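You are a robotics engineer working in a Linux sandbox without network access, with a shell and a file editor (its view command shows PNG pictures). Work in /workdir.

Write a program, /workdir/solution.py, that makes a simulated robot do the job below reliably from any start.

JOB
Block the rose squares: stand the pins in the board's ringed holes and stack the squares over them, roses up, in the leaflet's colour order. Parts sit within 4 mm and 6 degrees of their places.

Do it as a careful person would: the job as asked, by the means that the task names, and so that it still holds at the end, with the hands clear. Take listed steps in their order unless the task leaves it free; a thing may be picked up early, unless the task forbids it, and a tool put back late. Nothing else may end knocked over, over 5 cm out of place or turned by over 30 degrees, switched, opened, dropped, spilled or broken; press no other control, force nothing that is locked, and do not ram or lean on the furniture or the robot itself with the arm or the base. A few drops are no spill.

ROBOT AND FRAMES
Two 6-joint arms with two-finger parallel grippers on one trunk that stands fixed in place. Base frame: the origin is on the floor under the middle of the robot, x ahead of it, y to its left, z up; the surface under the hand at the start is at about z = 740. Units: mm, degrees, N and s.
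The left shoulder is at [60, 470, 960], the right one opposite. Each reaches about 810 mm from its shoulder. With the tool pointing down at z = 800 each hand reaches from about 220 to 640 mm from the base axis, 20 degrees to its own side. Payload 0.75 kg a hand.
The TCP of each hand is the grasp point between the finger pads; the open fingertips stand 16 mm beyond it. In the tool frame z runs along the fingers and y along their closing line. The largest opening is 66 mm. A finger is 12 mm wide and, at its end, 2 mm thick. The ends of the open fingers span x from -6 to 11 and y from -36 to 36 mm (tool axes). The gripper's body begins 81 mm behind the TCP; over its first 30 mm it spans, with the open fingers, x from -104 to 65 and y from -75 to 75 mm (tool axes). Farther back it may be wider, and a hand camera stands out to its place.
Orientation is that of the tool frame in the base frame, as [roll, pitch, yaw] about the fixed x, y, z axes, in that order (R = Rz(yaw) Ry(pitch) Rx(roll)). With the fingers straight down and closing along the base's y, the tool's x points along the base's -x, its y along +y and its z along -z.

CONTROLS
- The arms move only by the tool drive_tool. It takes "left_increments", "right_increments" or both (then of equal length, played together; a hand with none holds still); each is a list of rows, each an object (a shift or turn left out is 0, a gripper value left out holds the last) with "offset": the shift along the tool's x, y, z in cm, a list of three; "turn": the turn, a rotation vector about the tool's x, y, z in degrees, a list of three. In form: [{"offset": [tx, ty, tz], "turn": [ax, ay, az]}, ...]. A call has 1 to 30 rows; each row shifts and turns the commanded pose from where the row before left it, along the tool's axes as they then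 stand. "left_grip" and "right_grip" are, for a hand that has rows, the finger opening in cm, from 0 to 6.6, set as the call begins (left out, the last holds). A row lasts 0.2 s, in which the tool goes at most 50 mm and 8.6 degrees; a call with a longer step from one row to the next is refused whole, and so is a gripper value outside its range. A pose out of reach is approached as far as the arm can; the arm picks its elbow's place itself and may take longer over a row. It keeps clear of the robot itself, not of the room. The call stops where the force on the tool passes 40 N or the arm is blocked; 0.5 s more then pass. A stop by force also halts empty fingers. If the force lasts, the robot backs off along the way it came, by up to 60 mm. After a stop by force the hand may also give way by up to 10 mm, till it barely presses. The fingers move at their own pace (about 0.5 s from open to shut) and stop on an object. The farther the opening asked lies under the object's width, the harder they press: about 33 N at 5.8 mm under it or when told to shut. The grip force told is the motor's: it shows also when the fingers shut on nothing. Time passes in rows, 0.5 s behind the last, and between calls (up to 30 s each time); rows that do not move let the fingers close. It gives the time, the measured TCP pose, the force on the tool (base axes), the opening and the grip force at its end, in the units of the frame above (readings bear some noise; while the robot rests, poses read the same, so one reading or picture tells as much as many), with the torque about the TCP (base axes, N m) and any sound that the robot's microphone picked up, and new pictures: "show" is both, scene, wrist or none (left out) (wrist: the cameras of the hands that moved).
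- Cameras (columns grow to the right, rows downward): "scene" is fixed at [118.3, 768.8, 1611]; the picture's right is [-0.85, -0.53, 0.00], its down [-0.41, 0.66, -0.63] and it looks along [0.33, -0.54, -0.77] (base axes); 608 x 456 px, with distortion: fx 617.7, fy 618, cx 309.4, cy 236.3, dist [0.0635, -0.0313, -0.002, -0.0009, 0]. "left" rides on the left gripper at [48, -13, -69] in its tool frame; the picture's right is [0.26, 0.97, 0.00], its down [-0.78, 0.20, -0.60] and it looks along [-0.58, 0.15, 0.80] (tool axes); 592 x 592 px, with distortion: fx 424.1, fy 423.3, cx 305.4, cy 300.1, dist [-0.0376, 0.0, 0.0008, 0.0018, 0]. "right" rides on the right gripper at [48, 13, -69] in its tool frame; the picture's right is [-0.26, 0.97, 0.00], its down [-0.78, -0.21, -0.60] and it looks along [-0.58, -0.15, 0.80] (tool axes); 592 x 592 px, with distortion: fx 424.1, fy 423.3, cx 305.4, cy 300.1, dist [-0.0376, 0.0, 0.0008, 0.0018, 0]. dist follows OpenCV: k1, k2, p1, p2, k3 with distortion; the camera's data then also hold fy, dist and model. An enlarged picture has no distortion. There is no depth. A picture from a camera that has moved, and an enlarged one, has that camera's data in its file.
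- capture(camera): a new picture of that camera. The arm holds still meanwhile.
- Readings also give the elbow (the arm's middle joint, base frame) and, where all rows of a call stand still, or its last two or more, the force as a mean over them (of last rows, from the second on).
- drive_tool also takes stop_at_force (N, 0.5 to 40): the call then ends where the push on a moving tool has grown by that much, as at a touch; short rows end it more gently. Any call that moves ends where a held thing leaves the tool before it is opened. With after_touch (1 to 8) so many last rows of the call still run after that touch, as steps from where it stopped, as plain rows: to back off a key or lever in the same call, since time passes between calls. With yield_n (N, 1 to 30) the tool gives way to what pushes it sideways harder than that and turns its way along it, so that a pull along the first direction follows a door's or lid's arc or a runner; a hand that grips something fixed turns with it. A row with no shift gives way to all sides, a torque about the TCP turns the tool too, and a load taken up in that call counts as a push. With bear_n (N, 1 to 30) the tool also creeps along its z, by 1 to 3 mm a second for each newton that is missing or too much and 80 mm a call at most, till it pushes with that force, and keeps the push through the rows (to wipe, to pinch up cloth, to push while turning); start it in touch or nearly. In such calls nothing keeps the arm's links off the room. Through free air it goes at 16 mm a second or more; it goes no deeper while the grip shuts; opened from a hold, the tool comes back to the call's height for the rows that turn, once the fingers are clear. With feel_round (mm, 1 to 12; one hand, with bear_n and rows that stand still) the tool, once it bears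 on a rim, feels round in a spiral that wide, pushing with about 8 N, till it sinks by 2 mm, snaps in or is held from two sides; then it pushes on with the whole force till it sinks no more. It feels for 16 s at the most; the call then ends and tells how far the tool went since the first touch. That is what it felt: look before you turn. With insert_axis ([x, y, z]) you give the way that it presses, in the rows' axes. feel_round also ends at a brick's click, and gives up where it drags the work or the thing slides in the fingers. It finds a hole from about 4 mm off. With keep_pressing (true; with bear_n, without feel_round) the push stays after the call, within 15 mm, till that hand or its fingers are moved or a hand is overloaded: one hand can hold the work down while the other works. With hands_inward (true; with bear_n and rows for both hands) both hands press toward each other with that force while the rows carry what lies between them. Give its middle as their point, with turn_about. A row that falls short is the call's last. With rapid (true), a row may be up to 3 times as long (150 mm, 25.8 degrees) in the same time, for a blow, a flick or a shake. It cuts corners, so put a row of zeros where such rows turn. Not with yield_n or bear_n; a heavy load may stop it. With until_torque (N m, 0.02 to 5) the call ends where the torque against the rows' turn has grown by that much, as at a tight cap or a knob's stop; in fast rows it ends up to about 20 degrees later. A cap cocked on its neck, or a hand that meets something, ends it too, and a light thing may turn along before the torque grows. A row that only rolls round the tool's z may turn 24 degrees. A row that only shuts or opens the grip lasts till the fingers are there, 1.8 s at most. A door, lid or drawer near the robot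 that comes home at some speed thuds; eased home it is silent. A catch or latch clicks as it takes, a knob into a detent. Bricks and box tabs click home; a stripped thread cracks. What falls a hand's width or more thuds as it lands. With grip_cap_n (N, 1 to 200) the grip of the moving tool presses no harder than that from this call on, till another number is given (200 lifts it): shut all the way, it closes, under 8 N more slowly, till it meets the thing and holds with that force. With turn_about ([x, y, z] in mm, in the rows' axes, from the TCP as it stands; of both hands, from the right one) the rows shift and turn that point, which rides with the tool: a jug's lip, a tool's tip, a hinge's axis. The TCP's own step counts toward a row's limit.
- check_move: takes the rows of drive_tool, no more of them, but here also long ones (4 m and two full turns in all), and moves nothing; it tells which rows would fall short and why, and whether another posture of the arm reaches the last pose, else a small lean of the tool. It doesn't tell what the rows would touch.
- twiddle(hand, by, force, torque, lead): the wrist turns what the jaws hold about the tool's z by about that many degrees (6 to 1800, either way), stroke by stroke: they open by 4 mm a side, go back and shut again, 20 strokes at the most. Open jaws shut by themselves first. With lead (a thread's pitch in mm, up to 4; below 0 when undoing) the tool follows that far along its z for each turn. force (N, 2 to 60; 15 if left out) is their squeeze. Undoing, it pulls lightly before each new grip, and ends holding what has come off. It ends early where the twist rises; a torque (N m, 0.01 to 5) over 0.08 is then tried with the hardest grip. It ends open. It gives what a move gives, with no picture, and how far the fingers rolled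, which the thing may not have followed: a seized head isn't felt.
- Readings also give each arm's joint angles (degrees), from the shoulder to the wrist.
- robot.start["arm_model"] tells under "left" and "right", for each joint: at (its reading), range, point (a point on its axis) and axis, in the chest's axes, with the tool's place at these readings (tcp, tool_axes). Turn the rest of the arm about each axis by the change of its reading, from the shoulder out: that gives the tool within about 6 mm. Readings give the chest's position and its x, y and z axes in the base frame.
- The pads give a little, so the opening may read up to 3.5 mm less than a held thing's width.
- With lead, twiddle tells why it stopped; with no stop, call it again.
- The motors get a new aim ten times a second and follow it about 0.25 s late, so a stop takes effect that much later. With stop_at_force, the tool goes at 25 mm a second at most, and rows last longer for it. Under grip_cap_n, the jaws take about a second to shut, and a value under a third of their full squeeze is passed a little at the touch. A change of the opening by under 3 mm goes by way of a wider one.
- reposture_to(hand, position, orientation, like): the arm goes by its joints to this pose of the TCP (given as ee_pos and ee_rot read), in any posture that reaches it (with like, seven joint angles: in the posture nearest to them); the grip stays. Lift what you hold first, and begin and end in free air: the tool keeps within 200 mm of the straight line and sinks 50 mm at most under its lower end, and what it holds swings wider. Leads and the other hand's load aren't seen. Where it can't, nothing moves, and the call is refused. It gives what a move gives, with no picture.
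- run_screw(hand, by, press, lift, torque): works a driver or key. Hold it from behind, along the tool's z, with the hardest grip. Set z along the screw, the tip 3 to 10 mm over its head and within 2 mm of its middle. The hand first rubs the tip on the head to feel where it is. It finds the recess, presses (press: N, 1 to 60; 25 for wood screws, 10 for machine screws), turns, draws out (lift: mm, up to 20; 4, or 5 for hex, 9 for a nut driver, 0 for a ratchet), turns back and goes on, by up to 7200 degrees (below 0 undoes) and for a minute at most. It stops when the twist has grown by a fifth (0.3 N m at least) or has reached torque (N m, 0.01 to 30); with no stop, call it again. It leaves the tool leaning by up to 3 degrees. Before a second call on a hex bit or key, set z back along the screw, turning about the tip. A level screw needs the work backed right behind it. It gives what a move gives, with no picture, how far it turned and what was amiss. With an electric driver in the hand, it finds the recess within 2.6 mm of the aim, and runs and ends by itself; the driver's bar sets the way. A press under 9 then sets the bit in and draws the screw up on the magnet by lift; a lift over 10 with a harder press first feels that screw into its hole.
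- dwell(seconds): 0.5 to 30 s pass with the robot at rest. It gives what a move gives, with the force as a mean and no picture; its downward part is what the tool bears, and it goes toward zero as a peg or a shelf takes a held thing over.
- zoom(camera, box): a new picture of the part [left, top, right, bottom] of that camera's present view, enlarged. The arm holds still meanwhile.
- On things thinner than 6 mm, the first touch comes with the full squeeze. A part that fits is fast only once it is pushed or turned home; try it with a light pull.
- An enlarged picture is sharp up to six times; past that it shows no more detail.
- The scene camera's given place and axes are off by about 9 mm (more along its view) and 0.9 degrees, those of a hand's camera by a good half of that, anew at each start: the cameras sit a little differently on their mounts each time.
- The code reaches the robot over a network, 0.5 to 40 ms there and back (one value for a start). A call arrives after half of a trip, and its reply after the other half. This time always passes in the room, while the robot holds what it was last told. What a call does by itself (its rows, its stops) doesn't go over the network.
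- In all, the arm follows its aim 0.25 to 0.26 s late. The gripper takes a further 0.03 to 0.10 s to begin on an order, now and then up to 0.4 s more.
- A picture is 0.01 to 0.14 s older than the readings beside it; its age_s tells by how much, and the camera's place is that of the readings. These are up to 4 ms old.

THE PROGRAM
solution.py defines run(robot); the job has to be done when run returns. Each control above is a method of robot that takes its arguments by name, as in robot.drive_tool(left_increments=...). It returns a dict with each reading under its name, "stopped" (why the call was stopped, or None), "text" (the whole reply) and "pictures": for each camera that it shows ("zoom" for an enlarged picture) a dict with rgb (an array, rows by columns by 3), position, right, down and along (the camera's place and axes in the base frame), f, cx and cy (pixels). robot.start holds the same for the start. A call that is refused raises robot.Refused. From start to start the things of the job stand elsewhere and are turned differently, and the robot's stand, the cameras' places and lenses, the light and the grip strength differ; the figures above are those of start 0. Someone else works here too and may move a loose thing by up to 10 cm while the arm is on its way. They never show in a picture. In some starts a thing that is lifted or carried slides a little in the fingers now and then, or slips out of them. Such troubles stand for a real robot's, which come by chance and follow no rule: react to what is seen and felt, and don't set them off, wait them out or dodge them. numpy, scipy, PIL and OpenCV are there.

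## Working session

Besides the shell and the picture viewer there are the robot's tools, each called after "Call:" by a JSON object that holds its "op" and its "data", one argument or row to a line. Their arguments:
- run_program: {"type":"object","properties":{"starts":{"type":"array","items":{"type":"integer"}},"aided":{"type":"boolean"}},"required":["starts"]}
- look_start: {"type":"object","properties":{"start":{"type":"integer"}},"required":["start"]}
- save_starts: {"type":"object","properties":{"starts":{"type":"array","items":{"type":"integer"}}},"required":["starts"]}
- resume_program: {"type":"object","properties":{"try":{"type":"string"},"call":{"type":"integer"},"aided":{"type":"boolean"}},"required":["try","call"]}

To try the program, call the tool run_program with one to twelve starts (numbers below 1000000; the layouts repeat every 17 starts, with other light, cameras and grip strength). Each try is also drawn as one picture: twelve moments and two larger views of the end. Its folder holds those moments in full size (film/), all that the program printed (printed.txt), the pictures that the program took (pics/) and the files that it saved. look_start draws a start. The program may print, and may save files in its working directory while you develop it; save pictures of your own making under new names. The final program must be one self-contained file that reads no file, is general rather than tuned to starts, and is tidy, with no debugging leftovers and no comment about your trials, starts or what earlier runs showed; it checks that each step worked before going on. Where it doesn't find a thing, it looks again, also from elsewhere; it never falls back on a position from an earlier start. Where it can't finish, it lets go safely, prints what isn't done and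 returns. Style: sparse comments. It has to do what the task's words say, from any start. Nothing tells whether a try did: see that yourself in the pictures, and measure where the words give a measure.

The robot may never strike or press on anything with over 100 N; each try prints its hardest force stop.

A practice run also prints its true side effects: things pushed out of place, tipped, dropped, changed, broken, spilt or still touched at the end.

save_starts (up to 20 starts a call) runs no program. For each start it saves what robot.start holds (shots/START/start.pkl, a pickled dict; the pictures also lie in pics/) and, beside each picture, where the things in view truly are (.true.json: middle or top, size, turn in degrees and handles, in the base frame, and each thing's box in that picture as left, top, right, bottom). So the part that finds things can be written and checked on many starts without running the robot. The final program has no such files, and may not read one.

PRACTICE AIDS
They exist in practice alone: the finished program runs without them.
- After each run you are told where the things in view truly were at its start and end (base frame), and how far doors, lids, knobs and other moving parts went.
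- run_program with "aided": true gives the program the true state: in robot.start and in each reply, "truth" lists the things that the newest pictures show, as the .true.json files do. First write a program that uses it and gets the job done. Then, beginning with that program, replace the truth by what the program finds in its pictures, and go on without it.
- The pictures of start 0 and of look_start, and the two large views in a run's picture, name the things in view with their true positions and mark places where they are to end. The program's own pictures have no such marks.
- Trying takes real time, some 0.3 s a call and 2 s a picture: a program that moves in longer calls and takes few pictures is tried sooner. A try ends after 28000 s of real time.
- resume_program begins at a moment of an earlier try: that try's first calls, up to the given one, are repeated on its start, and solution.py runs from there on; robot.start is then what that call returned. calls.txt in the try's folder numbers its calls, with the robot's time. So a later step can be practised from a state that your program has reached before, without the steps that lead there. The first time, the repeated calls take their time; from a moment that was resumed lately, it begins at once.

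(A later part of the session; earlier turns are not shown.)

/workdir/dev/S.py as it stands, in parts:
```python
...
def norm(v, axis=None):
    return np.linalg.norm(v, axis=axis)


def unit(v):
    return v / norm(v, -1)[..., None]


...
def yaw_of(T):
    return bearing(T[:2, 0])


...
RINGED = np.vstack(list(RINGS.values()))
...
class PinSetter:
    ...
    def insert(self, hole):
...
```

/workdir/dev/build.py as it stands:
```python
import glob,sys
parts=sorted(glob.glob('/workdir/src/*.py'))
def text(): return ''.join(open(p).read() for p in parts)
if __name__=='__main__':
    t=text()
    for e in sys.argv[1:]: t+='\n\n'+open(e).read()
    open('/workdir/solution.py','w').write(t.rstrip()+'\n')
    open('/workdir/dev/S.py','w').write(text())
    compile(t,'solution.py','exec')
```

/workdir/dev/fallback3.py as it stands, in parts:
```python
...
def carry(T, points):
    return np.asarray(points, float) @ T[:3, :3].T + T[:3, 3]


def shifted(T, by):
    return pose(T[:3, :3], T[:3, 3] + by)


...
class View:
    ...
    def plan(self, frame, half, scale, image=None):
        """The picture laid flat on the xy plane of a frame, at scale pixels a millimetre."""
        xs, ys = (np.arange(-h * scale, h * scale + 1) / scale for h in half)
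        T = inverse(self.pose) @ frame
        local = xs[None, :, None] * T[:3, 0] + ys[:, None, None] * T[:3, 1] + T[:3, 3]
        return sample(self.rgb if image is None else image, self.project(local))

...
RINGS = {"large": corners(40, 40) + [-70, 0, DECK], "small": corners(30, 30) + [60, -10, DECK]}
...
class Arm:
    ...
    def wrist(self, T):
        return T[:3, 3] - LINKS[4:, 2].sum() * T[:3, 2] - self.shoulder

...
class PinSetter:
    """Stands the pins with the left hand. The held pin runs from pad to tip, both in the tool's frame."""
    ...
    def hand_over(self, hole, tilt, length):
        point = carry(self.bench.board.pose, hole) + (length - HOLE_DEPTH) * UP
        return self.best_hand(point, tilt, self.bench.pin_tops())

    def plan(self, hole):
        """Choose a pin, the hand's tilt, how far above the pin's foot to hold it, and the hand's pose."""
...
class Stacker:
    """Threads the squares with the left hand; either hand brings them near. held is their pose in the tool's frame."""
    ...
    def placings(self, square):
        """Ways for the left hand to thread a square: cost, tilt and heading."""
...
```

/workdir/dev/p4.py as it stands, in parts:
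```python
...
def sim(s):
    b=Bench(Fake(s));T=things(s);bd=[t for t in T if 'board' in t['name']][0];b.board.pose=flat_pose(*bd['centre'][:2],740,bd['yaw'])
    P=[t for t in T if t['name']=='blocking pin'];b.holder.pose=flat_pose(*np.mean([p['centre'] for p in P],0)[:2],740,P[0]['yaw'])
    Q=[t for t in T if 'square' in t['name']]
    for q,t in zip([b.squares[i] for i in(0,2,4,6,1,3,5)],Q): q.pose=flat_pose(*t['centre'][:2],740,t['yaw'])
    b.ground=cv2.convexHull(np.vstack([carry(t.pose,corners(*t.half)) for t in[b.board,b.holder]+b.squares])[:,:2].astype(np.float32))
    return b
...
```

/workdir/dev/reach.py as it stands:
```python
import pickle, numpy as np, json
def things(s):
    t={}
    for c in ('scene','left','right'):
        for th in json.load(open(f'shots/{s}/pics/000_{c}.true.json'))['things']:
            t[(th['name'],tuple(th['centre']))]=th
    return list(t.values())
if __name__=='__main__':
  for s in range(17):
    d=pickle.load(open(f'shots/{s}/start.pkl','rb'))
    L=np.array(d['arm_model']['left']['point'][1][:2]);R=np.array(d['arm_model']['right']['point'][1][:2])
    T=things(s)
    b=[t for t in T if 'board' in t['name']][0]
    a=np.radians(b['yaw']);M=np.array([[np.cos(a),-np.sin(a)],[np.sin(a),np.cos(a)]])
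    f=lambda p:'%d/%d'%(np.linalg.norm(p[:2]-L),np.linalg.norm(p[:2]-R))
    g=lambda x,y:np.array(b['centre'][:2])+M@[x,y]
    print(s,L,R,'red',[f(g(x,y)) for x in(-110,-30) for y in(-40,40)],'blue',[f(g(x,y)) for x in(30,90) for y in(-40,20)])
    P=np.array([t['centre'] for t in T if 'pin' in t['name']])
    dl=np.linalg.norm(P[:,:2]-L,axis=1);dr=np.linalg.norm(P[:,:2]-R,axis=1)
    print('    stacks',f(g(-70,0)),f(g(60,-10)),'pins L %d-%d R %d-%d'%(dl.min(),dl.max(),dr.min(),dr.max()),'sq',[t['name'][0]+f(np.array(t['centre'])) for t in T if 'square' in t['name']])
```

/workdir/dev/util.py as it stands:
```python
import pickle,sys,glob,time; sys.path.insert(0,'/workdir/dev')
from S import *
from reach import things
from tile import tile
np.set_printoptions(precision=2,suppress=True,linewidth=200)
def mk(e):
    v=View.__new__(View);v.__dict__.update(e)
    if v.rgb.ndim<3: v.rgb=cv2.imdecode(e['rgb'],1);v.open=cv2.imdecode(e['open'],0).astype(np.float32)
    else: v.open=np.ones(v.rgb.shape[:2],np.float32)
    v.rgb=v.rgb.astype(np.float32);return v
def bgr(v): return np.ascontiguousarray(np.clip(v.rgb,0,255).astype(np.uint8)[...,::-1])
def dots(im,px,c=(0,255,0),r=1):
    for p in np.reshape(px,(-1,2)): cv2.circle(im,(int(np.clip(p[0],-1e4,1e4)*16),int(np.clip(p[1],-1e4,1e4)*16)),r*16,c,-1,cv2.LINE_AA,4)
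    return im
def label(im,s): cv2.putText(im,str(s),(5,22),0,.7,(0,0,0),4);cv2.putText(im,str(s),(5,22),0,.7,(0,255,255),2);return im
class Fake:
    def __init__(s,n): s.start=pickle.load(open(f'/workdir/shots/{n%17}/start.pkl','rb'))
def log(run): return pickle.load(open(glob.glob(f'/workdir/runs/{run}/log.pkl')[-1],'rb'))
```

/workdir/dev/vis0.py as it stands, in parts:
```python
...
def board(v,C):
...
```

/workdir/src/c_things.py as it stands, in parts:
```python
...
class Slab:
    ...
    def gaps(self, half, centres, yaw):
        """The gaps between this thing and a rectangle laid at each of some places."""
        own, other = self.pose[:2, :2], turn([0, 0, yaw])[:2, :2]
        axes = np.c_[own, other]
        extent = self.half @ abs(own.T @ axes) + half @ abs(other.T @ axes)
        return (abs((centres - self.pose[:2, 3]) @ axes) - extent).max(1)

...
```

```bash
cd /workdir; cat > dev/r2.py <<'E'
import sys;sys.path.insert(0,'dev')
from reach import *
for s in range(17):
    d=pickle.load(open(f'shots/{s}/start.pkl','rb'))
    L=np.array(d['arm_model']['left']['point'][1][:2]);R=np.array(d['arm_model']['right']['point'][1][:2])
    T=things(s);b=[t for t in T if 'board' in t['name']][0]
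    a=np.radians(b['yaw']);M=np.array([[np.cos(a),-np.sin(a)],[np.sin(a),np.cos(a)]])
    g=lambda x,y:np.array(b['centre'][:2])+M@[x,y]
    H=[g(x,y) for x in(-110,-30) for y in(-40,40)]+[g(x,y) for x in(30,90) for y in(-40,20)]
    dl=[np.linalg.norm(h-L) for h in H];i=np.argmax(dl)
    h=[t for t in T if 'block' in t['name'] and 'pin block' in t['name']]
    print(s,[int(x) for x in b['centre'][:2]],b['yaw'],'far L %d R %d'%(dl[i],np.linalg.norm(H[i]-R)),'near %d'%min(dl),L,[int(x) for x in h[0]['centre'][:2]] if h else '')
E
python3 dev/r2.py; cat dev/p4.py | head -30; grep -n -i "stop" runs/038_start66/calls.txt | cut -c1-220 | head -12; sed -n 1,5p runs/038_start66/calls.txt | cut -c1-250
```

```text
0 [524, 151] 179.0 far L 677 R 814 near 466 [ 60. 470.] 
1 [571, 190] -85.0 far L 652 R 785 near 493 [ 60. 470.] 
2 [528, 113] -88.0 far L 663 R 696 near 491 [ 60. 470.] 
3 [535, 111] -74.0 far L 680 R 720 near 484 [ 60. 470.] 
4 [582, 178] -84.0 far L 669 R 786 near 506 [ 60. 470.] 
5 [587, 150] -96.0 far L 676 R 753 near 539 [ 60. 470.] 
6 [634, 97] -88.0 far L 755 R 764 near 592 [ 60. 470.] 
7 [498, 196] 81.0 far L 602 R 718 near 469 [ 60. 470.] 
8 [556, 157] -89.0 far L 655 R 746 near 497 [ 60. 470.] 
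9 [486, 145] -90.0 far L 609 R 688 near 441 [ 60. 470.] 
10 [536, 219] -81.0 far L 611 R 789 near 444 [ 60. 470.] 
11 [511, 106] -100.0 far L 644 R 664 near 497 [ 60. 470.] 
12 [523, 161] -91.0 far L 625 R 723 near 468 [ 60. 470.] 
13 [538, 150] -90.0 far L 645 R 727 near 485 [ 60. 470.] 
14 [581, 112] -88.0 far L 704 R 734 near 538 [ 60. 470.] 
15 [644, 103] -99.0 far L 747 R 760 near 615 [ 60. 470.] 
16 [534, 73] -84.0 far L 698 R 678 near 513 [ 60. 470.] 
from util import *
def sim(s):
    b=Bench(Fake(s));T=things(s);bd=[t for t in T if 'board' in t['name']][0];b.board.pose=flat_pose(*bd['centre'][:2],740,bd['yaw'])
    P=[t for t in T if t['name']=='blocking pin'];b.holder.pose=flat_pose(*np.mean([p['centre'] for p in P],0)[:2],740,P[0]['yaw'])
    Q=[t for t in T if 'square' in t['name']]
    for q,t in zip([b.squares[i] for i in(0,2,4,6,1,3,5)],Q): q.pose=flat_pose(*t['centre'][:2],740,t['yaw'])
    b.ground=cv2.convexHull(np.vstack([carry(t.pose,corners(*t.half)) for t in[b.board,b.holder]+b.squares])[:,:2].astype(np.float32))
    return b
def tilt(h): return 180-lean_of(h[:3,2])
if __name__=='__main__':
  for s in eval(sys.argv[1]):
    b=sim(s);b.stocked=[];b.standing=list(RINGED);S=Stacker(b);o=['%2d'%s];t0=time.time()
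    try:
        for q in b.squares:
            ways=S.placings(q)
            for _ in range(4):
                cost,_,way=S.plan(q.pose,ways)
                if cost<=ways[0][0]+8: break
                m=q;arm,goal,bl=S.relay_plan(q,False)
                if bl: r=make_place(q.half,goal);m=bl[0];arm,goal,_=S.relay_plan(m,True,r)
                c,h,t=S.passing(arm,m,goal);o.append('[%s %s t%.0f c%.0f]'%(arm.side[0],m.name[:2],tilt(h),c));m.pose=goal
            o.append('%s t%d c%.0f'%(q.name[:2],way[1],cost));b.stacked.append(q)
    except Trouble as e: o.append(str(e))
    print(' '.join(o),'%.0fs'%(time.time()-t0),flush=True)
1 1.8 s reposture_to
2 3.5 s reposture_to
3 5.8 s reposture_to
4 6.8 s dwell
5 6.8 s capture
```

```bash
cd /workdir; python3 dev/build.py >/dev/null; cp dev/fallback3.py solution.py; cd dev; cat > p12.py <<'E'
from p4 import *
for s in (6,15):
  for dx,dy in ((0,0),(0,-15),(5,-30),(15,-40)):
    b=sim(s);b.board.pose=shifted(b.board.pose,np.array([dx,dy,0.]))
    p=PinSetter(b);o=['%2d'%s,str((dx,dy))]
    for k in RINGS:
        for hole in sorted(RINGS[k],key=lambda h:-norm(carry(b.board.pose,h)-b.left.shoulder)):
            d=norm((carry(b.board.pose,hole)-b.left.shoulder)[:2])
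            try:
                i,tilt,length,T=p.plan(hole);c,H=p.hand_over(hole,tilt,length);b.stocked.pop(i)
                if d>690:o.append('%d t%d L%d c%.0f w%.0f|'%(d,tilt,length,c,norm(b.left.wrist(H))))
            except Trouble as e: o.append('%d FAIL|'%d)
            b.standing.append(hole)
    S=Stacker(b);b.stocked=[]
    for q in b.squares:
        try: w=S.placings(q);o.append('%s t%d c%.0f'%(q.name[:2],w[0][1],w[0][0]))
        except Exception as e: o.append(q.name[:2]+' FAIL')
        b.stacked.append(q)
    print(' '.join(o),flush=True)
E
time python3 p12.py; cd ..; grep -v "s dwell\|s capture\|s drive_tool$\|s reposture_to$" runs/038_start66/calls.txt | head; cat runs/038_start66/printed.txt | cut -c1-200 | head -20
```

```text
Trying again, as the left hand did not get to its place.
Trying again, as a hole is out of reach.
Trying again, as the yellow square is not where it was.
Done: the pins stand in the ringed holes and the squares are stacked over them.Traceback (most recent call last):
  File "/workdir/dev/p12.py", line 4, in <module>
    b=sim(s);b.board.pose=shifted(b.board.pose,np.array([dx,dy,0.]))
  File "/workdir/dev/p4.py", line 3, in sim
    b=Bench(Fake(s));T=things(s);bd=[t for t in T if 'board' in t['name']][0];b.board.pose=flat_pose(*bd['centre'][:2],740,bd['yaw'])
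                       ~~~~~~^^^
  File "/workdir/dev/reach.py", line 5, in things
    for th in json.load(open(f'shots/{s}/pics/000_{c}.true.json'))['things']:
                        ~~~~^^^^^^^^^^^^^^^^^^^^^^^^^^^^^^^^^^^^^
FileNotFoundError: [Errno 2] No such file or directory: 'shots/6/pics/000_scene.true.json'

real	0m0.684s
user	0m0.648s
sys	0m0.094s
```

```bash
cd /workdir; time python3 dev/p12.py; cat src/i_squares.py
```

```text
 6 (0, 0) 701 t40 L60 c1 w570| 755 t56 L51 c4 w586| 718 t48 L53 c0 w566| 710 t44 L56 c1 w568| te t25 c0 bl t40 c12 ye t25 c0 or t40 c9 pu t25 c1 gr t40 c5 pi t30 c1
 6 (0, -15) 709 t44 L56 c0 w567| 764 FAIL| 726 t48 L53 c1 w575| 720 t48 L53 c0 w568| te t30 c1 bl t40 c14 ye t30 c1 or t40 c10 pu t30 c1 gr t40 c7 pi t30 c1
 6 (5, -30) 721 t48 L53 c0 w569| 777 FAIL| 739 t48 L53 c3 w587| 733 t52 L51 c1 w573| 693 t40 L60 c0 w562| te t30 c1 bl FAIL ye t30 c1 or t45 c13 pu t30 c1 gr t45 c10 pi t30 c2
 6 (15, -40) 734 t52 L51 c1 w574| 694 t40 L60 c0 w563| 791 FAIL| 753 t56 L48 c18 w585| 747 t52 L51 c3 w587| 707 t40 L60 c2 w576| te t30 c3 bl FAIL ye t30 c3 or FAIL pu t30 c3 gr FAIL pi t30 c4
15 (0, 0) 715 t44 L56 c1 w573| 693 t40 L60 c0 w562| 747 t52 L50 c3 w586| 720 t48 L52 c0 w568| 695 t40 L60 c0 w564| te t30 c2 bl t45 c10 ye t30 c1 or t45 c8 pu t30 c1 gr t40 c6 pi t30 c2
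15 (0, -15) 723 t48 L52 c1 w571| 698 t40 L60 c1 w567| 756 t60 L49 c22 w581| 728 t48 L52 c2 w576| 704 t44 L56 c0 w563| te t30 c3 bl t45 c10 ye t30 c3 or t45 c9 pu t30 c2 gr t40 c8 pi t30 c3
15 (5, -30) 735 t52 L50 c1 w574| 709 t44 L56 c0 w567| 769 FAIL| 741 t48 L52 c4 w589| 718 t48 L52 c0 w566| te t30 c5 bl t45 c18 ye t30 c4 or t45 c11 pu t30 c4 gr t45 c11 pi t30 c5
15 (15, -40) 748 t52 L50 c4 w588| 722 t48 L52 c1 w571| 783 FAIL| 755 t60 L46 c26 w580| 732 t52 L50 c1 w572| 702 t40 L60 c1 w570| te t35 c8 bl FAIL ye t35 c8 or FAIL pu t35 c7 gr FAIL pi t35 c8
# ---------------------------------------------------------------- the squares

ROSE_PAD = np.array([2.5, 0, 11.5])
ROSE_GRIP = 10.5
TAKE_OPENING, LEAVE_OPENING = 56.0, 46.0
IN_HAND = (4, 3, 2, 4, 4, 6)
PIVOTS = (0, -6, 6, -12, 12, -19, 19, -27, 27)
QUARTERS = np.arange(0, 360, 90)
DIP = 6.0
PINCH_SLOPE = 38.0


def awkward(square, tilt):
    """The more the hand tilts, the less of a held square's outline its camera sees."""
    return abs(tilt - 23) / 10 + max(0, tilt + square.half[0] - 80) / 1.5


class Stacker:
    """Threads the squares with the left hand; either hand brings them near. held is their pose in the tool's frame."""

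    def __init__(self, bench):
        self.bench = bench
        self.shell = hand_shell("left", LEAVE_OPENING)
        self.open_shells = {side: hand_shell(side, TAKE_OPENING) for side in ("left", "right")}
        self.load = self.held = self.taken = self.fallen = None
        self.in_sight = False

    def rest(self, square):
        """How high over the board a square is to lie."""
        return ROSE_TOP * [other for other in self.bench.squares if other.size == square.size].index(square)

    def seat(self, square):
        return self.bench.board.pose @ pose(p=RINGS[square.size].mean(0) + self.rest(square) * UP)

    def seated(self, square):
        error = inverse(self.seat(square)) @ square.pose
        return (not square.upset and norm(error[:2, 3]) < 5.5 and abs(error[2, 3] + 1) < 7
                and lean_of(error[:3, 2]) < 6 and abs(wrap(yaw_of(error), 90)) < 6)

    def placings(self, square):
        """Ways for the left hand to thread a square: cost, tilt and heading."""
        arm, rose, ways = self.bench.left, carry(self.seat(square), ROSE_GRIP * UP), []
        for tilt, swerve in itertools.product(range(10, 46, 5), range(-48, 49, 8)):
            heading = arm.radial(rose) + swerve
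            T = hand_at(rose, heading, tilt, ROSE_PAD)
            strain = max(arm.strain(T), arm.strain(shifted(T, 80 * UP)))
            if strain < np.inf:
                fall = max(0, -headroom(carry(T, self.shell), self.bench.pin_tops(), 4))
                if self.rest(square) + fall < STANDING - 14:
                    ways.append((strain + fall / 4 + awkward(square, tilt), tilt, heading))
        if not ways:
            raise Trouble("the pins are out of reach")
        return sorted(ways)

    def taking(self, arm, T, tilt, headings):
        """The easiest of some headings for the hand at the rose of a square lying at T: cost and pose."""
        bench, rose, best = self.bench, carry(T, ROSE_GRIP * UP), (np.inf, None)
        slant = turn_of(T @ inverse(levelled(T)))
        for heading in headings:
            if abs(wrap(heading - arm.radial(rose))) > 65:
                continue
            hand = pivoted(hand_at(rose, heading, tilt, ROSE_PAD), rose, slant)
            cost = max(arm.strain(hand), arm.strain(shifted(hand, 100 * UP)))
            if cost < best[0]:
                gap = bench.gap(carry(hand, self.open_shells[arm.side]))
                best = cheapest([best, (cost + max(0, 10 - gap) if gap > 2 else np.inf, hand)])
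        return best if best[0] < np.inf else (np.inf, None)

    def plan(self, T, ways):
        """The best way to take a square from T straight to its pins: cost, the hand's pose there, and the way."""
        best = (np.inf, None, None)
        for way in ways:
            if way[0] < best[0]:
                heading = way[2] - yaw_of(self.bench.board.pose) + yaw_of(T)
                cost, hand = self.taking(self.bench.left, T, way[1], heading + QUARTERS)
                best = cheapest([best, (cost + way[0], hand, way)])
        return best

    def passing(self, arm, square, goal):
        """The best way to move a square over the table: cost, and the hand's poses at both ends."""
        best, T = (np.inf, None, None), square.pose
        for tilt, swerve in itertools.product((25, 20, 30, 15, 35, 10, 40, 5, 45, 0), (0, -15, 15, -30, 30, -45, 45)):
            heading = arm.radial(goal[:3, 3]) + swerve
            cost, there = self.taking(arm, goal, tilt, [heading])
            cost += awkward(square, tilt)
            if cost < best[0]:
                more, here = self.taking(arm, T, tilt, heading - yaw_of(goal) + yaw_of(T) + QUARTERS)
                best = cheapest([best, (cost + more, here, there)])
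        return best

    def arms_near(self, square):
        arms = self.bench.left, self.bench.right
        return [arm for arm in arms if norm(square.pose[:2, 3] - arm.shoulder[:2]) < 760]

    def relay_plan(self, square, free, reserved=None):
        """Which arm is to move a square, where to, and what lies in the way there; None if there is no way."""
        best, ways = (np.inf, None), self.placings(square)
        for arm in self.arms_near(square):
            for cost, goal, blockers in self.bench.places(arm, square, free, reserved)[:60:2]:
                cost += min(self.plan(goal, ways)[0] - ways[0][0], 20 if free else 60)
                if cost < best[0]:
                    more = self.passing(arm, square, goal)[0]
                    best = cheapest([best, (cost + more, (arm, goal, blockers))])
                    if more == np.inf and not square.lies_well():
                        break
        return best[1]

    def bring_near(self, square):
        """Move a square, or first one that is in its way, to where the left hand can take it well."""
        way = self.relay_plan(square, False)
        if way and way[2]:
            square, reserved = way[2][0], make_place(square.half, way[1])
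            way = self.relay_plan(square, True, reserved)
        if way is None:
            raise Trouble(f"there is no way to move the {square.name}")
        self.relay(square, *way[:2])

    def is_free(self, arm, square, goal):
        others = [self.bench.holder] + self.bench.neighbours(square)
        for view in self.bench.views_of(goal[:3, 3], [(330, 0)], arm):
            for thing in others:
                self.bench.notice(view, thing)
        return min(thing.gaps(square.half, goal[None, :2, 3], yaw_of(goal))[0] for thing in others) > 5

    def relay(self, square, arm, goal):
        if not self.is_free(arm, square, goal):
            return
        self.bench.find(square, arm)
        _, here, there = self.passing(arm, square, goal)
        if square.upset:
            self.fallen = square
        elif here is not None:
            goal = there @ inverse(here) @ square.pose
            self.take(arm, square, here)
            self.convey(goal @ inverse(self.held))
            self.check_hold()
            self.lay_down(flat_pose(*goal[:2, 3], TABLE, yaw_of(goal)))

    def convey(self, end):
        """Carry the held square till the hand is above a pose; it keeps low as far as the way is clear."""
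        arm, square = self.load
        points = np.vstack([self.open_shells[arm.side], carry(self.held, square.points)])
        way = [blend(arm.tool, shifted(end, (arm.tool - end)[2, 3] * UP), share) for share in np.linspace(0, 1, 25)]
        clear = list(itertools.takewhile(
            lambda T: arm.strain(T) < np.inf and self.bench.gap(carry(T, points)) > 14, way))
        if len(clear) > 3:
            arm.move(clear[-1], step=35)
            self.check_grip()
        if len(clear) < len(way) or end[2, 3] > arm.tool[2, 3]:
            arm.rise(max(PIN_TOP + 18 - (arm.tool @ self.held)[2, 3], 1))
            self.check_grip()
            arm.move(shifted(end, max((arm.tool - end)[2, 3], 0) * UP), step=35)

    def lay_down(self, goal):
        (arm, square), middle = self.load, self.held[:3, 3]
        if arm.strain(goal @ inverse(self.held)) == np.inf:
            self.held = self.taken
        arm.settle(shifted(goal, 10 * UP) @ inverse(self.held), 2.0, middle)
        self.check_grip()
        arm.move(shifted(goal, -2 * UP) @ inverse(self.held), 4, middle, free=False)
        square.pose, self.load = goal, None
        arm.grip(TAKE_OPENING)
        arm.rise(30, step=10)

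    def take(self, arm, square, hand):
        self.bench.make_way(arm)
        arm.travel(arm.posture(shifted(hand, 100 * UP)))
        arm.settle(shifted(hand, 35 * UP), 2.0, grip=TAKE_OPENING)
        flat = square.lies_well()
        guesses = [shifted(square.pose, z * UP) for z in (0, -4, 4)]
        found = square.fit(arm.look(), guesses, ON_TABLE if flat else (10, 10, 4, 3, 3, 10), (8, 4, 2), 0.5)
        if found is None:
            raise Trouble(f"the {square.name} is not where it was")
        hand, square.pose = found @ inverse(square.pose) @ hand, found
        arm.settle(shifted(hand, 6 * UP), 1.5, ROSE_PAD, step=12)
        arm.move(hand, 3, ROSE_PAD, free=False)
        arm.grip(0)
        if arm.width < 25:
            arm.unreached.append(hand)
            raise Trouble(f"the fingers missed the {square.name}")
        self.load, self.held, self.in_sight = (arm, square), inverse(arm.tool) @ square.pose, False
        self.taken = self.held
        self.check_hold()
        arm.move(shifted(arm.tool, 12 * UP), step=6)
        if flat:
            arm.rise(22)
        else:
            arm.move(shifted(arm.tool, max(PIN_TOP + 12 - TABLE - square.height(), 20) * UP), step=6, free=False)
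        self.check_grip()

    def check_grip(self):
        arm, square = self.load
        if arm.width < 25:
            raise Trouble(f"the {square.name} slipped out of the fingers")

    def check_hold(self):
        """Measure how the square sits in the fingers, if enough of its outline shows."""
        self.check_grip()
        arm, square = self.load
        view = arm.look()
        guesses = [shifted(arm.tool @ pivoted(self.held, ROSE_PAD, [0, angle, 0]), z * UP)
                   for z in (0, -5, 5) for angle in PIVOTS]
        found = square.fit(view, guesses, IN_HAND, least=0.45 if self.in_sight else 0.65)
        if found is not None:
            self.held, self.in_sight = inverse(arm.tool) @ found, True
        lost = found is None and self.in_sight and square.match(view, guesses[0]) < 0.75
        if lost or lean_of((inverse(self.taken) @ self.held)[:3, 2]) > 22:
            raise Trouble(f"the {square.name} has turned in the fingers")

    def pinches(self, arm, square, T, rolls=(1, -1)):
        """Ways to pinch an edge of a square lying at T.

        Each has its cost, its roll, and the hand's poses: before the edge, with one finger under it,
        and where the shutting fingers raise that edge till the cloth lies along them.
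        """
        shell, half, normal, options = hand_shell(arm.side, OPEN), square.half[0], T[:3, 2], []
        for out, roll in itertools.product(circle(4) @ T[:3, :3].T, rolls):
            middle = carry(T, 1.5 * UP)
            lift = turn(max(PINCH_SLOPE - 90 + lean_of(out), 0) * np.cross(out, normal))
            R = lift @ np.c_[np.cross(out, roll * normal), roll * normal, -out]
            under = pose(R, middle + (half - 14) * out - 10.5 * normal - R @ [2.5, -roll * OPEN / 2, 16])
            raised = pose(R, middle + half * (2 * lift @ out - out) - R @ [2.5, 0, -2])
            hands = [shifted(under, 24 * out), under, raised]
            way = hands + [shifted(hands[0], 110 * UP), shifted(hands[2], 160 * UP)]
            cost = min(max(arm.strain(hand, flex) for hand in way) for flex in (1, -1))
            if cost < np.inf and out[2] > -0.2:
                points = np.vstack([carry(hand, shell) for hand in hands[:2]])
                gap = min(self.bench.gap(points, self.bench.neighbours(square)), points[:, 2].min() - TABLE + 9)
                if gap > -1:
                    options.append((cost + max(0, 8 - gap) * 3 - 10 * out[2], roll, hands))
        return options

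    def turn_over(self, square):
        """Take a square by an edge and lay it on a free place, rose up."""
        bench, options = self.bench, [(np.inf, None)]
        for arm in self.arms_near(square):
            picks = self.pinches(arm, square, square.pose)
            for more, goal, _ in self.bench.places(arm, square, True)[:90:6] if picks else []:
                lays = self.pinches(arm, square, shifted(goal, 12 * UP))
                for (cost, roll, hands), (last, other, ends) in itertools.product(picks, lays):
                    if (roll != other) == square.upset:
                        swerve = norm(hands[2][:3, 2] - ends[2][:3, 2])
                        options.append((cost + more / 2 + last + 3 * swerve, (arm, roll, goal, ends[2])))
        if cheapest(options)[1] is None:
            raise Trouble(f"there is no way to pick up the {square.name}")
        arm, roll, goal, end = cheapest(options)[1]
        if not self.is_free(arm, square, goal):
            return
        bench.find(square, arm)
        options = self.pinches(arm, square, square.pose, [roll])
        if not options:
            return
        before, under, raised = cheapest(options)[2]
        arm.travel(arm.posture(shifted(before, 110 * UP)))
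        arm.settle(shifted(before, 10 * UP), 1.5, grip=OPEN)
        arm.settle(before, 1.0, step=4)
        arm.move(under, 4, free=False)
        arm.move(raised, 4, free=False)
        arm.grip(0)
        if not arm.loaded:
            arm.unreached.append(under)
            raise Trouble(f"the fingers missed the {square.name}")
        arm.move(shifted(raised, 160 * UP), 10, free=False)
        arm.swing(arm.posture(shifted(end, 160 * UP)))
        arm.move(shifted(end, -10 * UP), 15)
        square.pose = goal
        arm.grip(OPEN)
        arm.move(shifted(arm.tool, end[:3, 2] * [-45, -45, 0]), 8)

    def rescue(self, square):
        way = None if square.upset or lean_of(square.pose[:3, 2]) > 40 else self.relay_plan(square, True)
        if way:
            self.relay(square, *way[:2])
        else:
            self.turn_over(square)

    def study(self, square, tilt, heading):
        """With the empty hand, in the posture that will thread the square: find the board and its pins' tops."""
        arm, bench, holes, views = self.bench.left, self.bench, RINGS[square.size], []
        middle = carry(bench.board.pose, holes.mean(0) + (STANDING + 55) * UP)
        for each in (heading - 40 * np.sign(wrap(heading - arm.radial(middle)) + 0.01), heading):
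            q = arm.posture(hand_at(middle - 50 * turn([0, 0, each])[:, 0], each, tilt, ROSE_PAD))
            view = None if q is None else bench.view_from(arm, q)
            if view and bench.follow_board(view):
                view.pose = inverse(bench.board.pose) @ view.pose
                views.append(view)
        bare = 1 - self.rest(square) / STANDING
        tops = [find_pin(views, hole + STANDING * UP, hole, (4, 4), bare) if views else None for hole in holes]
        if sum(top is None for top in tops) > 1:
            raise Trouble("the pins are not where they were")
        return np.array([hole + STANDING * UP if top is None else top for top, hole in zip(tops, holes)])

    def course(self, square, quarter, tops):
        """Tilted, the square meets two pins and then the other two, however they lean: its pose for each pair."""
        arm, board, middle = self.bench.left, self.bench.board.pose, RINGS[square.size].mean(0)
        eyelets, options = RINGS[square.size] - middle, []
        for slope in np.array([[1, 0, 0], [-1, 0, 0], [0, 1, 0], [0, -1, 0]]):
            tilt, stages, cost = pose(turn(np.degrees(DIP / eyelets.max()) * np.cross(UP, slope))), [], 0

            def placed(x):
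                return flat_pose(*middle + [*x[:2], STANDING], x[2]) @ tilt

            def misses(x, pair):
                return ((carry(placed(x), eyelets) - tops) * np.where(pair, 1, 0.25)[:, None])[:, :2].ravel()

            for pair in (eyelets @ slope > 0, eyelets @ slope < 0):
                fit = least_squares(misses, np.zeros(3), args=(pair,))
                stages.append(placed(fit.x) @ flat_pose(0, 0, 0, quarter))
                cost = max(cost, abs(fit.fun).max())
            hand = board @ shifted(stages[1], -(DIP + 7) * UP) @ inverse(self.held)
            cost += arm.strain(hand) / 6 - clearance(carry(hand, self.shell), self.bench.pin_tops(), []) / 8
            options.append((cost + abs(board[:3, :3] @ slope @ hand[:3, 1]), stages))
        return cheapest(options)[1]

    def engage(self, T, count):
        """Lower the square from T, in the board's frame, till so many eyelets have passed their pins' tops."""
        (arm, square), board = self.load, self.bench.board.pose
        for aside in 2 * TRIES:
            arm.settle(board @ shifted(T, aside + 4.5 * UP) @ inverse(self.held), 1.0, self.held[:3, 3], step=12)
            arm.move(board @ shifted(T, aside - 7 * UP) @ inverse(self.held), 3, self.held[:3, 3], free=False)
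            self.check_hold()
            heights = carry(inverse(board) @ arm.tool @ self.held, square.eyelets)[:, 2]
            if (heights < DECK + STANDING - 3).sum() >= count:
                return
        raise Trouble(f"the {square.name} did not go over its pins")

    def thread(self, square, heading, tops):
        arm, bench = self.bench.left, self.bench
        yaw = heading + yaw_of(arm.tool @ self.held) - heading_of(arm.tool)
        quarter = 90 * round((yaw - yaw_of(bench.board.pose)) / 90)

        def over(height):
            return bench.board.pose @ flat_pose(*RINGS[square.size].mean(0) + height * UP, quarter) @ inverse(self.held)

        self.convey(over(STANDING + 24))
        self.check_hold()
        one, other = self.course(square, quarter, tops)
        self.engage(shifted(one, DIP * UP), 2)
        self.engage(shifted(other, -DIP * UP), 4)
        rest = self.rest(square)
        fall = max(1.5, -headroom(carry(over(rest), self.shell), bench.pin_tops(), 4))
        arm.move(over(STANDING - 14), 3, self.held[:3, 3], free=False)
        arm.move(over(min(rest + fall, STANDING - 14)), 5, self.held[:3, 3], free=False)
        square.pose, self.load = self.seat(square), None
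        arm.grip(LEAVE_OPENING)
        arm.move(over(STANDING + 25), 10, self.held[:3, 3])

    def stack(self, square):
        arm, bench = self.bench.left, self.bench
        for _ in range(9):
            loose = self.fallen or square
            view = bench.find(loose)
            if loose is square and norm((square.pose - self.seat(square))[:2, 3]) < 20:
                if not bench.follow_board(view):
                    bench.find_board()
                if self.seated(square):
                    bench.stacked.append(square)
                    self.fallen = None
                    return
            if not loose.lies_well():
                self.rescue(loose)
                continue
            self.fallen, ways = None, self.placings(square)
            cost, hand, way = self.plan(square.pose, ways)
            if cost > ways[0][0] + 8:
                self.bring_near(square)
            elif loose is square:
                tops = self.study(square, *way[1:])
                self.take(arm, square, hand)
                self.thread(square, way[2], tops)
        raise Trouble(f"the {square.name} did not get to its place")

    def let_go(self):
        """Lay a held square on a free place; note where one that has slipped out may be."""
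        if self.load is None:
            return
        (arm, square), self.held = self.load, self.taken
        self.fallen = square
        if arm.width < 25:
            square.pose, self.load = flat_pose(*arm.tool[:2, 3], TABLE, 0), None
            return
        arm.move(shifted(arm.tool, max(PIN_TOP + 45 - arm.tool[2, 3], 0) * UP), step=6, free=False)
        goals = [(cost, goal @ flat_pose(0, 0, 0, quarter))
                 for cost, goal, _ in self.bench.places(arm, square, True)[:100] for quarter in QUARTERS]
        goal = cheapest([(cost + arm.strain(goal @ inverse(self.held)), goal) for cost, goal in goals])[1]
        arm.move(shifted(goal, (PIN_TOP + 35 - TABLE) * UP) @ inverse(self.held), step=35)
        self.lay_down(goal)

    def recover(self):
        self.let_go()
        for arm in (self.bench.left, self.bench.right):
            if arm.width < LEAVE_OPENING - 5:
                arm.grip(LEAVE_OPENING)
            arm.withdraw()
        self.bench.find_board()
real	0m7.126s
user	0m7.180s
sys	0m0.108s
```

```bash
cd /workdir; cat dev/plot.py | head -40; cat > dev/p13.py <<'E'
from p4 import *
import matplotlib
E
python3 -c "import matplotlib" ; cat > dev/p13.py <<'E'
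from p4 import *
for s in range(17):
    b=sim(s);P=b.board.pose;out=[]
    H=carry(P,RINGED);far=max(H,key=lambda h:norm((h-b.left.shoulder)[:2]))
    for name,d in (('sh',unit((b.left.shoulder-far)*[1,1,0])),('-x',np.array([-1.,0,0])),('+y',np.array([0,1.,0]))):
        g=[min(t.gaps(b.board.half,(P[:3,3]+k*d)[None,:2],yaw_of(P))[0] for t in [b.holder]+b.squares) for k in (0,20,35)]
        out.append('%s %s'%(name,np.round(g).astype(int)))
    print(s,int(norm((far-b.left.shoulder)[:2])),*out)
E
python3 dev/p13.py; cat src/c_things.py | sed -n 1,216p
```

```text
import numpy as np, cv2
def plot(series,w=300,h=260,title=''):
    im=np.full((h,w,3),255,np.uint8);P=np.vstack([np.c_[x,y] for x,y in series]);lo,hi=P.min(0),P.max(0);hi=np.maximum(hi,lo+1e-6)
    f=lambda x,y:np.c_[20+(np.array(x)-lo[0])/(hi[0]-lo[0])*(w-30),h-20-(np.array(y)-lo[1])/(hi[1]-lo[1])*(h-45)].astype(np.int32)
    for (x,y),c in zip(series,[(200,0,0),(0,0,200),(0,150,0),(0,0,0),(150,0,150)]*9):
        p=f(x,y);cv2.polylines(im,[p],False,c,1,cv2.LINE_AA)
        for a in p: cv2.circle(im,tuple(map(int,a)),2,c,-1)
    cv2.putText(im,'%s y %.2f..%.2f'%(title,lo[1],hi[1]),(3,14),0,.45,(0,0,0),1);cv2.putText(im,'x %.2f..%.2f'%(lo[0],hi[0]),(3,h-4),0,.45,(0,0,0),1)
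    return im
0 677 sh [32 21  9] -x [32 19  4] +y [32 12 -3]
1 652 sh [21 34 36] -x [21 23 24] +y [21 40 25]
2 663 sh [32 18  7] -x [32 12 -3] +y [32 33 22]
3 680 sh [40 24 11] -x [40 35 31] +y [40 21  7]
4 669 sh [21 15 10] -x [21 27 31] +y [ 21   2 -13]
5 676 sh [25 14  1] -x [25 11 -4] +y [ 25   5 -10]
6 755 sh [16 10  4] -x [16 22  9] +y [ 16  -3 -17]
7 602 sh [30 24 12] -x [30 21  6] +y [30 28 14]
8 655 sh [35 20  8] -x [35 15  0] +y [35 36 36]
9 609 sh [20  5 -6] -x [ 20   0 -15] +y [ 20   5 -10]
10 610 sh [ 15  -1 -12] -x [15  6  0] +y [15 17 20]
11 644 sh [40 29 20] -x [40 37 30] +y [40 21  6]
12 625 sh [29 22 15] -x [29 15  0] +y [29 39 26]
13 645 sh [31 29 17] -x [31 25 10] +y [31 21  6]
14 704 sh [26 28 17] -x [26 23  8] +y [26 23  8]
15 747 sh [36 29 22] -x [36 33 31] +y [36 19  4]
16 698 sh [34 19  7] -x [34 25 10] +y [34 14 -1]
# ---------------------------------------------------------------- flat things

class Slab:
    """A rectangular thing of one colour. Its frame lies at the middle of its underside."""

    def __init__(self, name, half, thickness, hue, saturation, band=None, eyelets=(), dark=False):
        self.name, self.half, self.thickness = name, np.array(half, float), thickness
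        self.hue, self.saturation, self.band, self.dark = hue, saturation, band, dark
        self.period = 90 if half[0] == half[1] else 180
        points, normals = [], []
        for k, sign in itertools.product((0, 1), (-1, 1)):
            out, along = sign * np.eye(3)[k], np.eye(3)[1 - k]
            for s in np.linspace(-1, 1, 30) * (half[1 - k] - 7):
                points.append(out * half[k] + s * along)
                normals.append(out)
        for eyelet, out in itertools.product(eyelets, circle(12)):
            points.append(eyelet - EYELET * out)
            normals.append(out)
        self.points, self.normals = np.array(points), np.array(normals)
        self.pose, self.upset = None, False

    def likeness(self, view):
        """1 where the picture has this thing's colour, -1 where it has not."""
        hue, saturation, _ = cv2.split(cv2.cvtColor(cv2.GaussianBlur(view.rgb, (0, 0), 0.8) + 6, cv2.COLOR_RGB2HSV))
        (hue_from, hue_to), (low, high) = self.hue, self.saturation
        inside = np.minimum(((hue_to - hue_from) / 2 - abs(wrap(hue - (hue_from + hue_to) / 2))) / 2,
                            np.minimum(saturation - low, high - saturation) / 0.04)
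        return np.clip(inside, -1, 1).astype(np.float32)

    def spot(self, view, around, half, height=0):
        """Search a region at a height over the table: the best match (0 to 1) and its pose."""
        scale, half = 0.4, np.ceil(np.array(half) / 5) * 5
        frame = pose(p=[*around[:2], TABLE + height + 0.7 * self.thickness])
        plan = view.plan(frame, half, scale, self.likeness(view) * view.open)
        reach = int((norm(self.half) + 30) * scale)
        pale = 0.5 + cv2.blur(view.plan(frame, half, scale, (view.pale() - 0.5) * view.open), (2 * reach, 2 * reach))
        y, x = np.mgrid[-reach:reach + 1, -reach:reach + 1] / scale
        best = (-1, None)
        for yaw in np.arange(0, self.period, 5 if self.band is None else 7.5):
            local = np.stack([x, y], -1) @ turn([0, 0, yaw])[:2, :2]
            beyond = (abs(local) - self.half).max(-1)
            own = (beyond < 0) & (beyond > -(self.band or 25))
            other = (beyond > 2 + self.thickness / 4) & (beyond < 10 + self.thickness / 2)
            if self.band:
                other |= (beyond < -self.band - 3) & (beyond > -self.band - 10)
            match = cv2.filter2D(plan, -1, own / own.sum() - other / other.sum(), borderType=cv2.BORDER_CONSTANT)
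            _, score, _, at = cv2.minMaxLoc(match * np.minimum(pale + 0.3, 1))
            if score / 2 > best[0]:
                best = (score / 2, flat_pose(*(frame[:2, 3] + np.array(at) / scale - half), TABLE + height, yaw))
        return best

    def match(self, view, T):
        """From 0 to 1: how much more of this thing's colour shows just inside its outline than outside."""
        rim, normals = self.points[:120] + self.thickness * UP, self.normals[:120]
        far = np.einsum("ij,ij->i", carry(inverse(T), view.eye) - rim, normals) < 0
        outside = rim + 5 * normals - np.outer(~far, self.thickness * UP)
        pixels = view.pixels(carry(T, np.array([rim - 5 * normals, outside])))
        seen = sample(view.open, pixels).min(0) > 0.99
        inner, outer = sample(self.likeness(view), pixels)[:, seen]
        return (inner - outer).sum() / 2 / max(seen.sum(), 10)

    def gaps(self, half, centres, yaw):
        """The gaps between this thing and a rectangle laid at each of some places."""
        own, other = self.pose[:2, :2], turn([0, 0, yaw])[:2, :2]
        axes = np.c_[own, other]
        extent = self.half @ abs(own.T @ axes) + half @ abs(other.T @ axes)
        return (abs((centres - self.pose[:2, 3]) @ axes) - extent).max(1)

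    def distance(self, point):
        return self.gaps(np.zeros(2), point[None, :2], 0)[0]

    def edges(self, view, T, reach, colour):
        """Where the outline truly lies, within reach of where a pose puts it."""
        eye = carry(inverse(T), view.eye)
        near = np.einsum("ij,ij->i", eye - self.points, self.normals) > 0
        points = self.points + np.where(near, 0, self.thickness)[:, None] * UP
        step = max(0.2, reach / 15)
        offsets, width = np.arange(-23, 24) * step, 8
        pixels = view.pixels(carry(T, points[:, None] + offsets[:, None] * self.normals[:, None]))
        seen = sample(view.open, pixels) > 0.99
        gap = norm(chroma(sample(view.rgb, pixels)) - colour, -1)
        sums = np.pad(np.cumsum(np.minimum(gap, 0.45), 1), ((0, 0), (1, 0)))
        inner, outer = (sums[:, width:-width] - sums[:, :-2 * width]), (sums[:, 2 * width:] - sums[:, width:-width])
        rows, at = np.arange(len(points)), (outer - inner).argmax(1)
        window = at[:, None] + np.arange(2 * width)
        profile = gap[rows[:, None], window]
        low, high = np.median(profile[:, :5], 1), np.median(profile[:, -4:], 1)
        # A dark block's shaded side is not reliably told from its shadow, so only its far edges count.
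        seen[near] &= not self.dark
        good = seen[rows[:, None], window].all(1) & (high - low > 0.15) & (low < 0.36) & (at > 0) & (at < 31)
        share = np.clip((high[:, None] - profile) / np.maximum(high - low, 0.01)[:, None], 0, 1)
        found = offsets[at] + (share.sum(1) - 0.5) * step
        places = carry(T, points + found[:, None] * self.normals)
        return points[good], self.normals[good], places[good], seen[:, 15:32].all(1).sum()

    def refine(self, view, guess, spread, reaches):
        """Fit the outline, keeping to about spread (mm and degrees) of the guess: the share that fits, and the pose."""
        likeness, x, T = self.likeness(view) * view.open, np.zeros(6), guess
        pixel = norm(T[:3, 3] - view.eye) / view.K[0, 0]
        for reach in np.maximum(reaches, 3.2 * pixel):
            inside = view.pixels(carry(T, self.points - 6 * self.normals + self.thickness * UP))[None]
            own = sample(likeness, inside) > 0
            if own.sum() < 12:
                return 0, None
            colour = np.median(chroma(sample(view.rgb, inside))[own], 0)
            points, normals, places, seen = self.edges(view, T, reach, colour)
            if len(points) < 20:
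                return 0, None
            planes = np.cross(places - view.eye, np.cross(UP, normals) @ T[:3, :3].T)
            planes /= norm(planes, 1)[:, None]

            def misfit(x):
                return np.einsum("ij,ij->i", carry(guess @ nudge(x), points) - view.eye, planes)

            for _ in range(5):
                error = misfit(x)
                J = np.array([misfit(x + 0.01 * e) - error for e in np.eye(6)]).T / 0.01
                weights = 0.5 / (1 + (error / (0.25 * reach)) ** 2) ** 2
                A = J.T @ (J * weights[:, None]) + np.diag(np.power(spread, -2.0))
                x -= np.linalg.solve(A, J.T @ (weights * error) + x / np.square(spread))
            T = guess @ nudge(x)
        fitting = abs(misfit(x)) < 0.7 + 1.5 * pixel
        sure = np.sqrt(np.diag(np.linalg.inv(A)))[[0, 1, 5]].max() < 1.5 + 2.2 * pixel
        return sure * fitting.sum() / max(seen, 50), T

    def fit(self, view, guesses, spread, reaches=(6, 3, 2), least=0.4):
        """The pose that the outline gives from some guesses, or None. A later guess has to do clearly better."""
        best = None
        for guess in guesses:
            score, T = self.refine(view, guess, spread, reaches)
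            if score > least:
                best, least = T, score + 0.08
            if score > 0.75:
                break
        return best

    def face(self, view, T):
        """1 if the thing shows at this pose, else 0. Dark wood has to stand out all round, unlike the floor."""
        seen = sample(view.open, view.pixels(carry(T, self.points))[None]).mean()
        return int(not self.dark or seen > 0.55 and self.match(view, T) > 0.6)


class Square(Slab):
    """Its pose is that of its cloth, with z towards the side that shows; it is upset if that is the back."""

    def __init__(self, colour, size, hue, saturation):
        half, band = {"large": (50.0, 12.5), "small": (40.0, 15.0)}[size]
        self.size, self.eyelets = size, corners(half - 10, half - 10)
        super().__init__(colour + " square", (half, half), 3.0, hue, saturation, band, self.eyelets)

    def face(self, view, T):
        """1 if a rose shows at this pose, -1 if just its back does, and 0 if neither."""
        frame, radius = T @ pose(p=7 * UP), np.hypot(*np.mgrid[-28:29, -28:29])
        colours, seen = chroma(view.plan(frame, (28, 28), 1)), view.plan(frame, (28, 28), 1, view.open) > 0.99
        rose = np.median(colours[radius < 5], 0)
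        if seen[radius < 20].mean() < 0.9 or rose[0] < 0.15 or norm(rose) < 0.4:
            return 0
        along, across = colours @ rose / (rose @ rose), colours @ [-rose[1], rose[0]] / (rose @ rose)
        return 1 if ((along > 0.65) & (abs(across) < 0.35) & (radius < 28)).sum() > 900 else -1

    def glimpses(self, view):
        """Poses, however tilted, that explain the largest patches of this colour."""
        mask = cv2.morphologyEx(np.uint8(self.likeness(view) * view.open > 0), cv2.MORPH_CLOSE, np.ones((7, 7)))
        patches, _ = cv2.findContours(mask, cv2.RETR_EXTERNAL, cv2.CHAIN_APPROX_SIMPLE)
        outline = corners(*self.half)[[0, 1, 3, 2]]
        for hull in sorted(map(cv2.convexHull, patches), key=cv2.contourArea, reverse=True)[:4]:
            if len(hull) > 4 and cv2.contourArea(hull) > 800:
                quad = cv2.approxPolyN(hull, 4).reshape(-1, 2).astype(float)
                found = cv2.solvePnPGeneric(outline, quad, view.K, view.dist, flags=cv2.SOLVEPNP_IPPE)
                for r, t in zip(*found[1:3]):
                    T = view.pose @ pose(cv2.Rodrigues(r)[0], t.ravel())
                    if TABLE - 25 < T[2, 3] < PIN_TOP + 50:
                        yield T if carry(inverse(T), view.eye)[2] > 0 else T @ pose(turn([180, 0, 0]))

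    def has_band(self, point, way):
        """Whether a stripe through a point may be just one of its own bands."""
        return self.distance(point) < 5 and abs(wrap(bearing(way) - yaw_of(self.pose), 90)) < 10

    def height(self):
        """Of its lowest point, over the table."""
        rose = 16 * circle(12) + (self.thickness - ROSE_TOP if self.upset else ROSE_TOP) * UP
        return carry(self.pose, np.vstack([corners(*self.half), rose]))[:, 2].min() - TABLE

    def lies_well(self):
        return not self.upset and is_flat(self.pose)


def is_flat(T):
    return lean_of(T[:3, 2]) < 5 and T[2, 3] < TABLE + 6


def leaflet_order():
    return [Square("teal", "large", (165, 200), (0.25, 2)), Square("blue", "small", (205, 240), (0.3, 2)),
            Square("yellow", "large", (37, 58), (0.45, 2)), Square("orange", "small", (10, 30), (0.55, 2)),
            Square("purple", "large", (258, 298), (0.25, 2)), Square("green", "small", (90, 135), (0.25, 2)),
            Square("pink", "large", (325, 358), (0.22, 0.62))]


def make_board():
    return Slab("board", (130, 80), DECK, (28, 44), (0.35, 0.75))


def make_holder():
    return Slab("pin block", (80, 33), DECK, (2, 29), (0.2, 0.66), dark=True)


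def make_place(half, T):
    place = Slab("place", half, 0, None, None)
    place.pose = T
    return place


EYELET, ROSE_TOP = 4.6, 15.0
SLOTS = np.array([[x, y, DECK] for x in (-60, -20, 20, 60) for y in (-18, 18)])

Traceback (most recent call last):
  File "<string>", line 1, in <module>
    import matplotlib
ModuleNotFoundError: No module named 'matplotlib'
```

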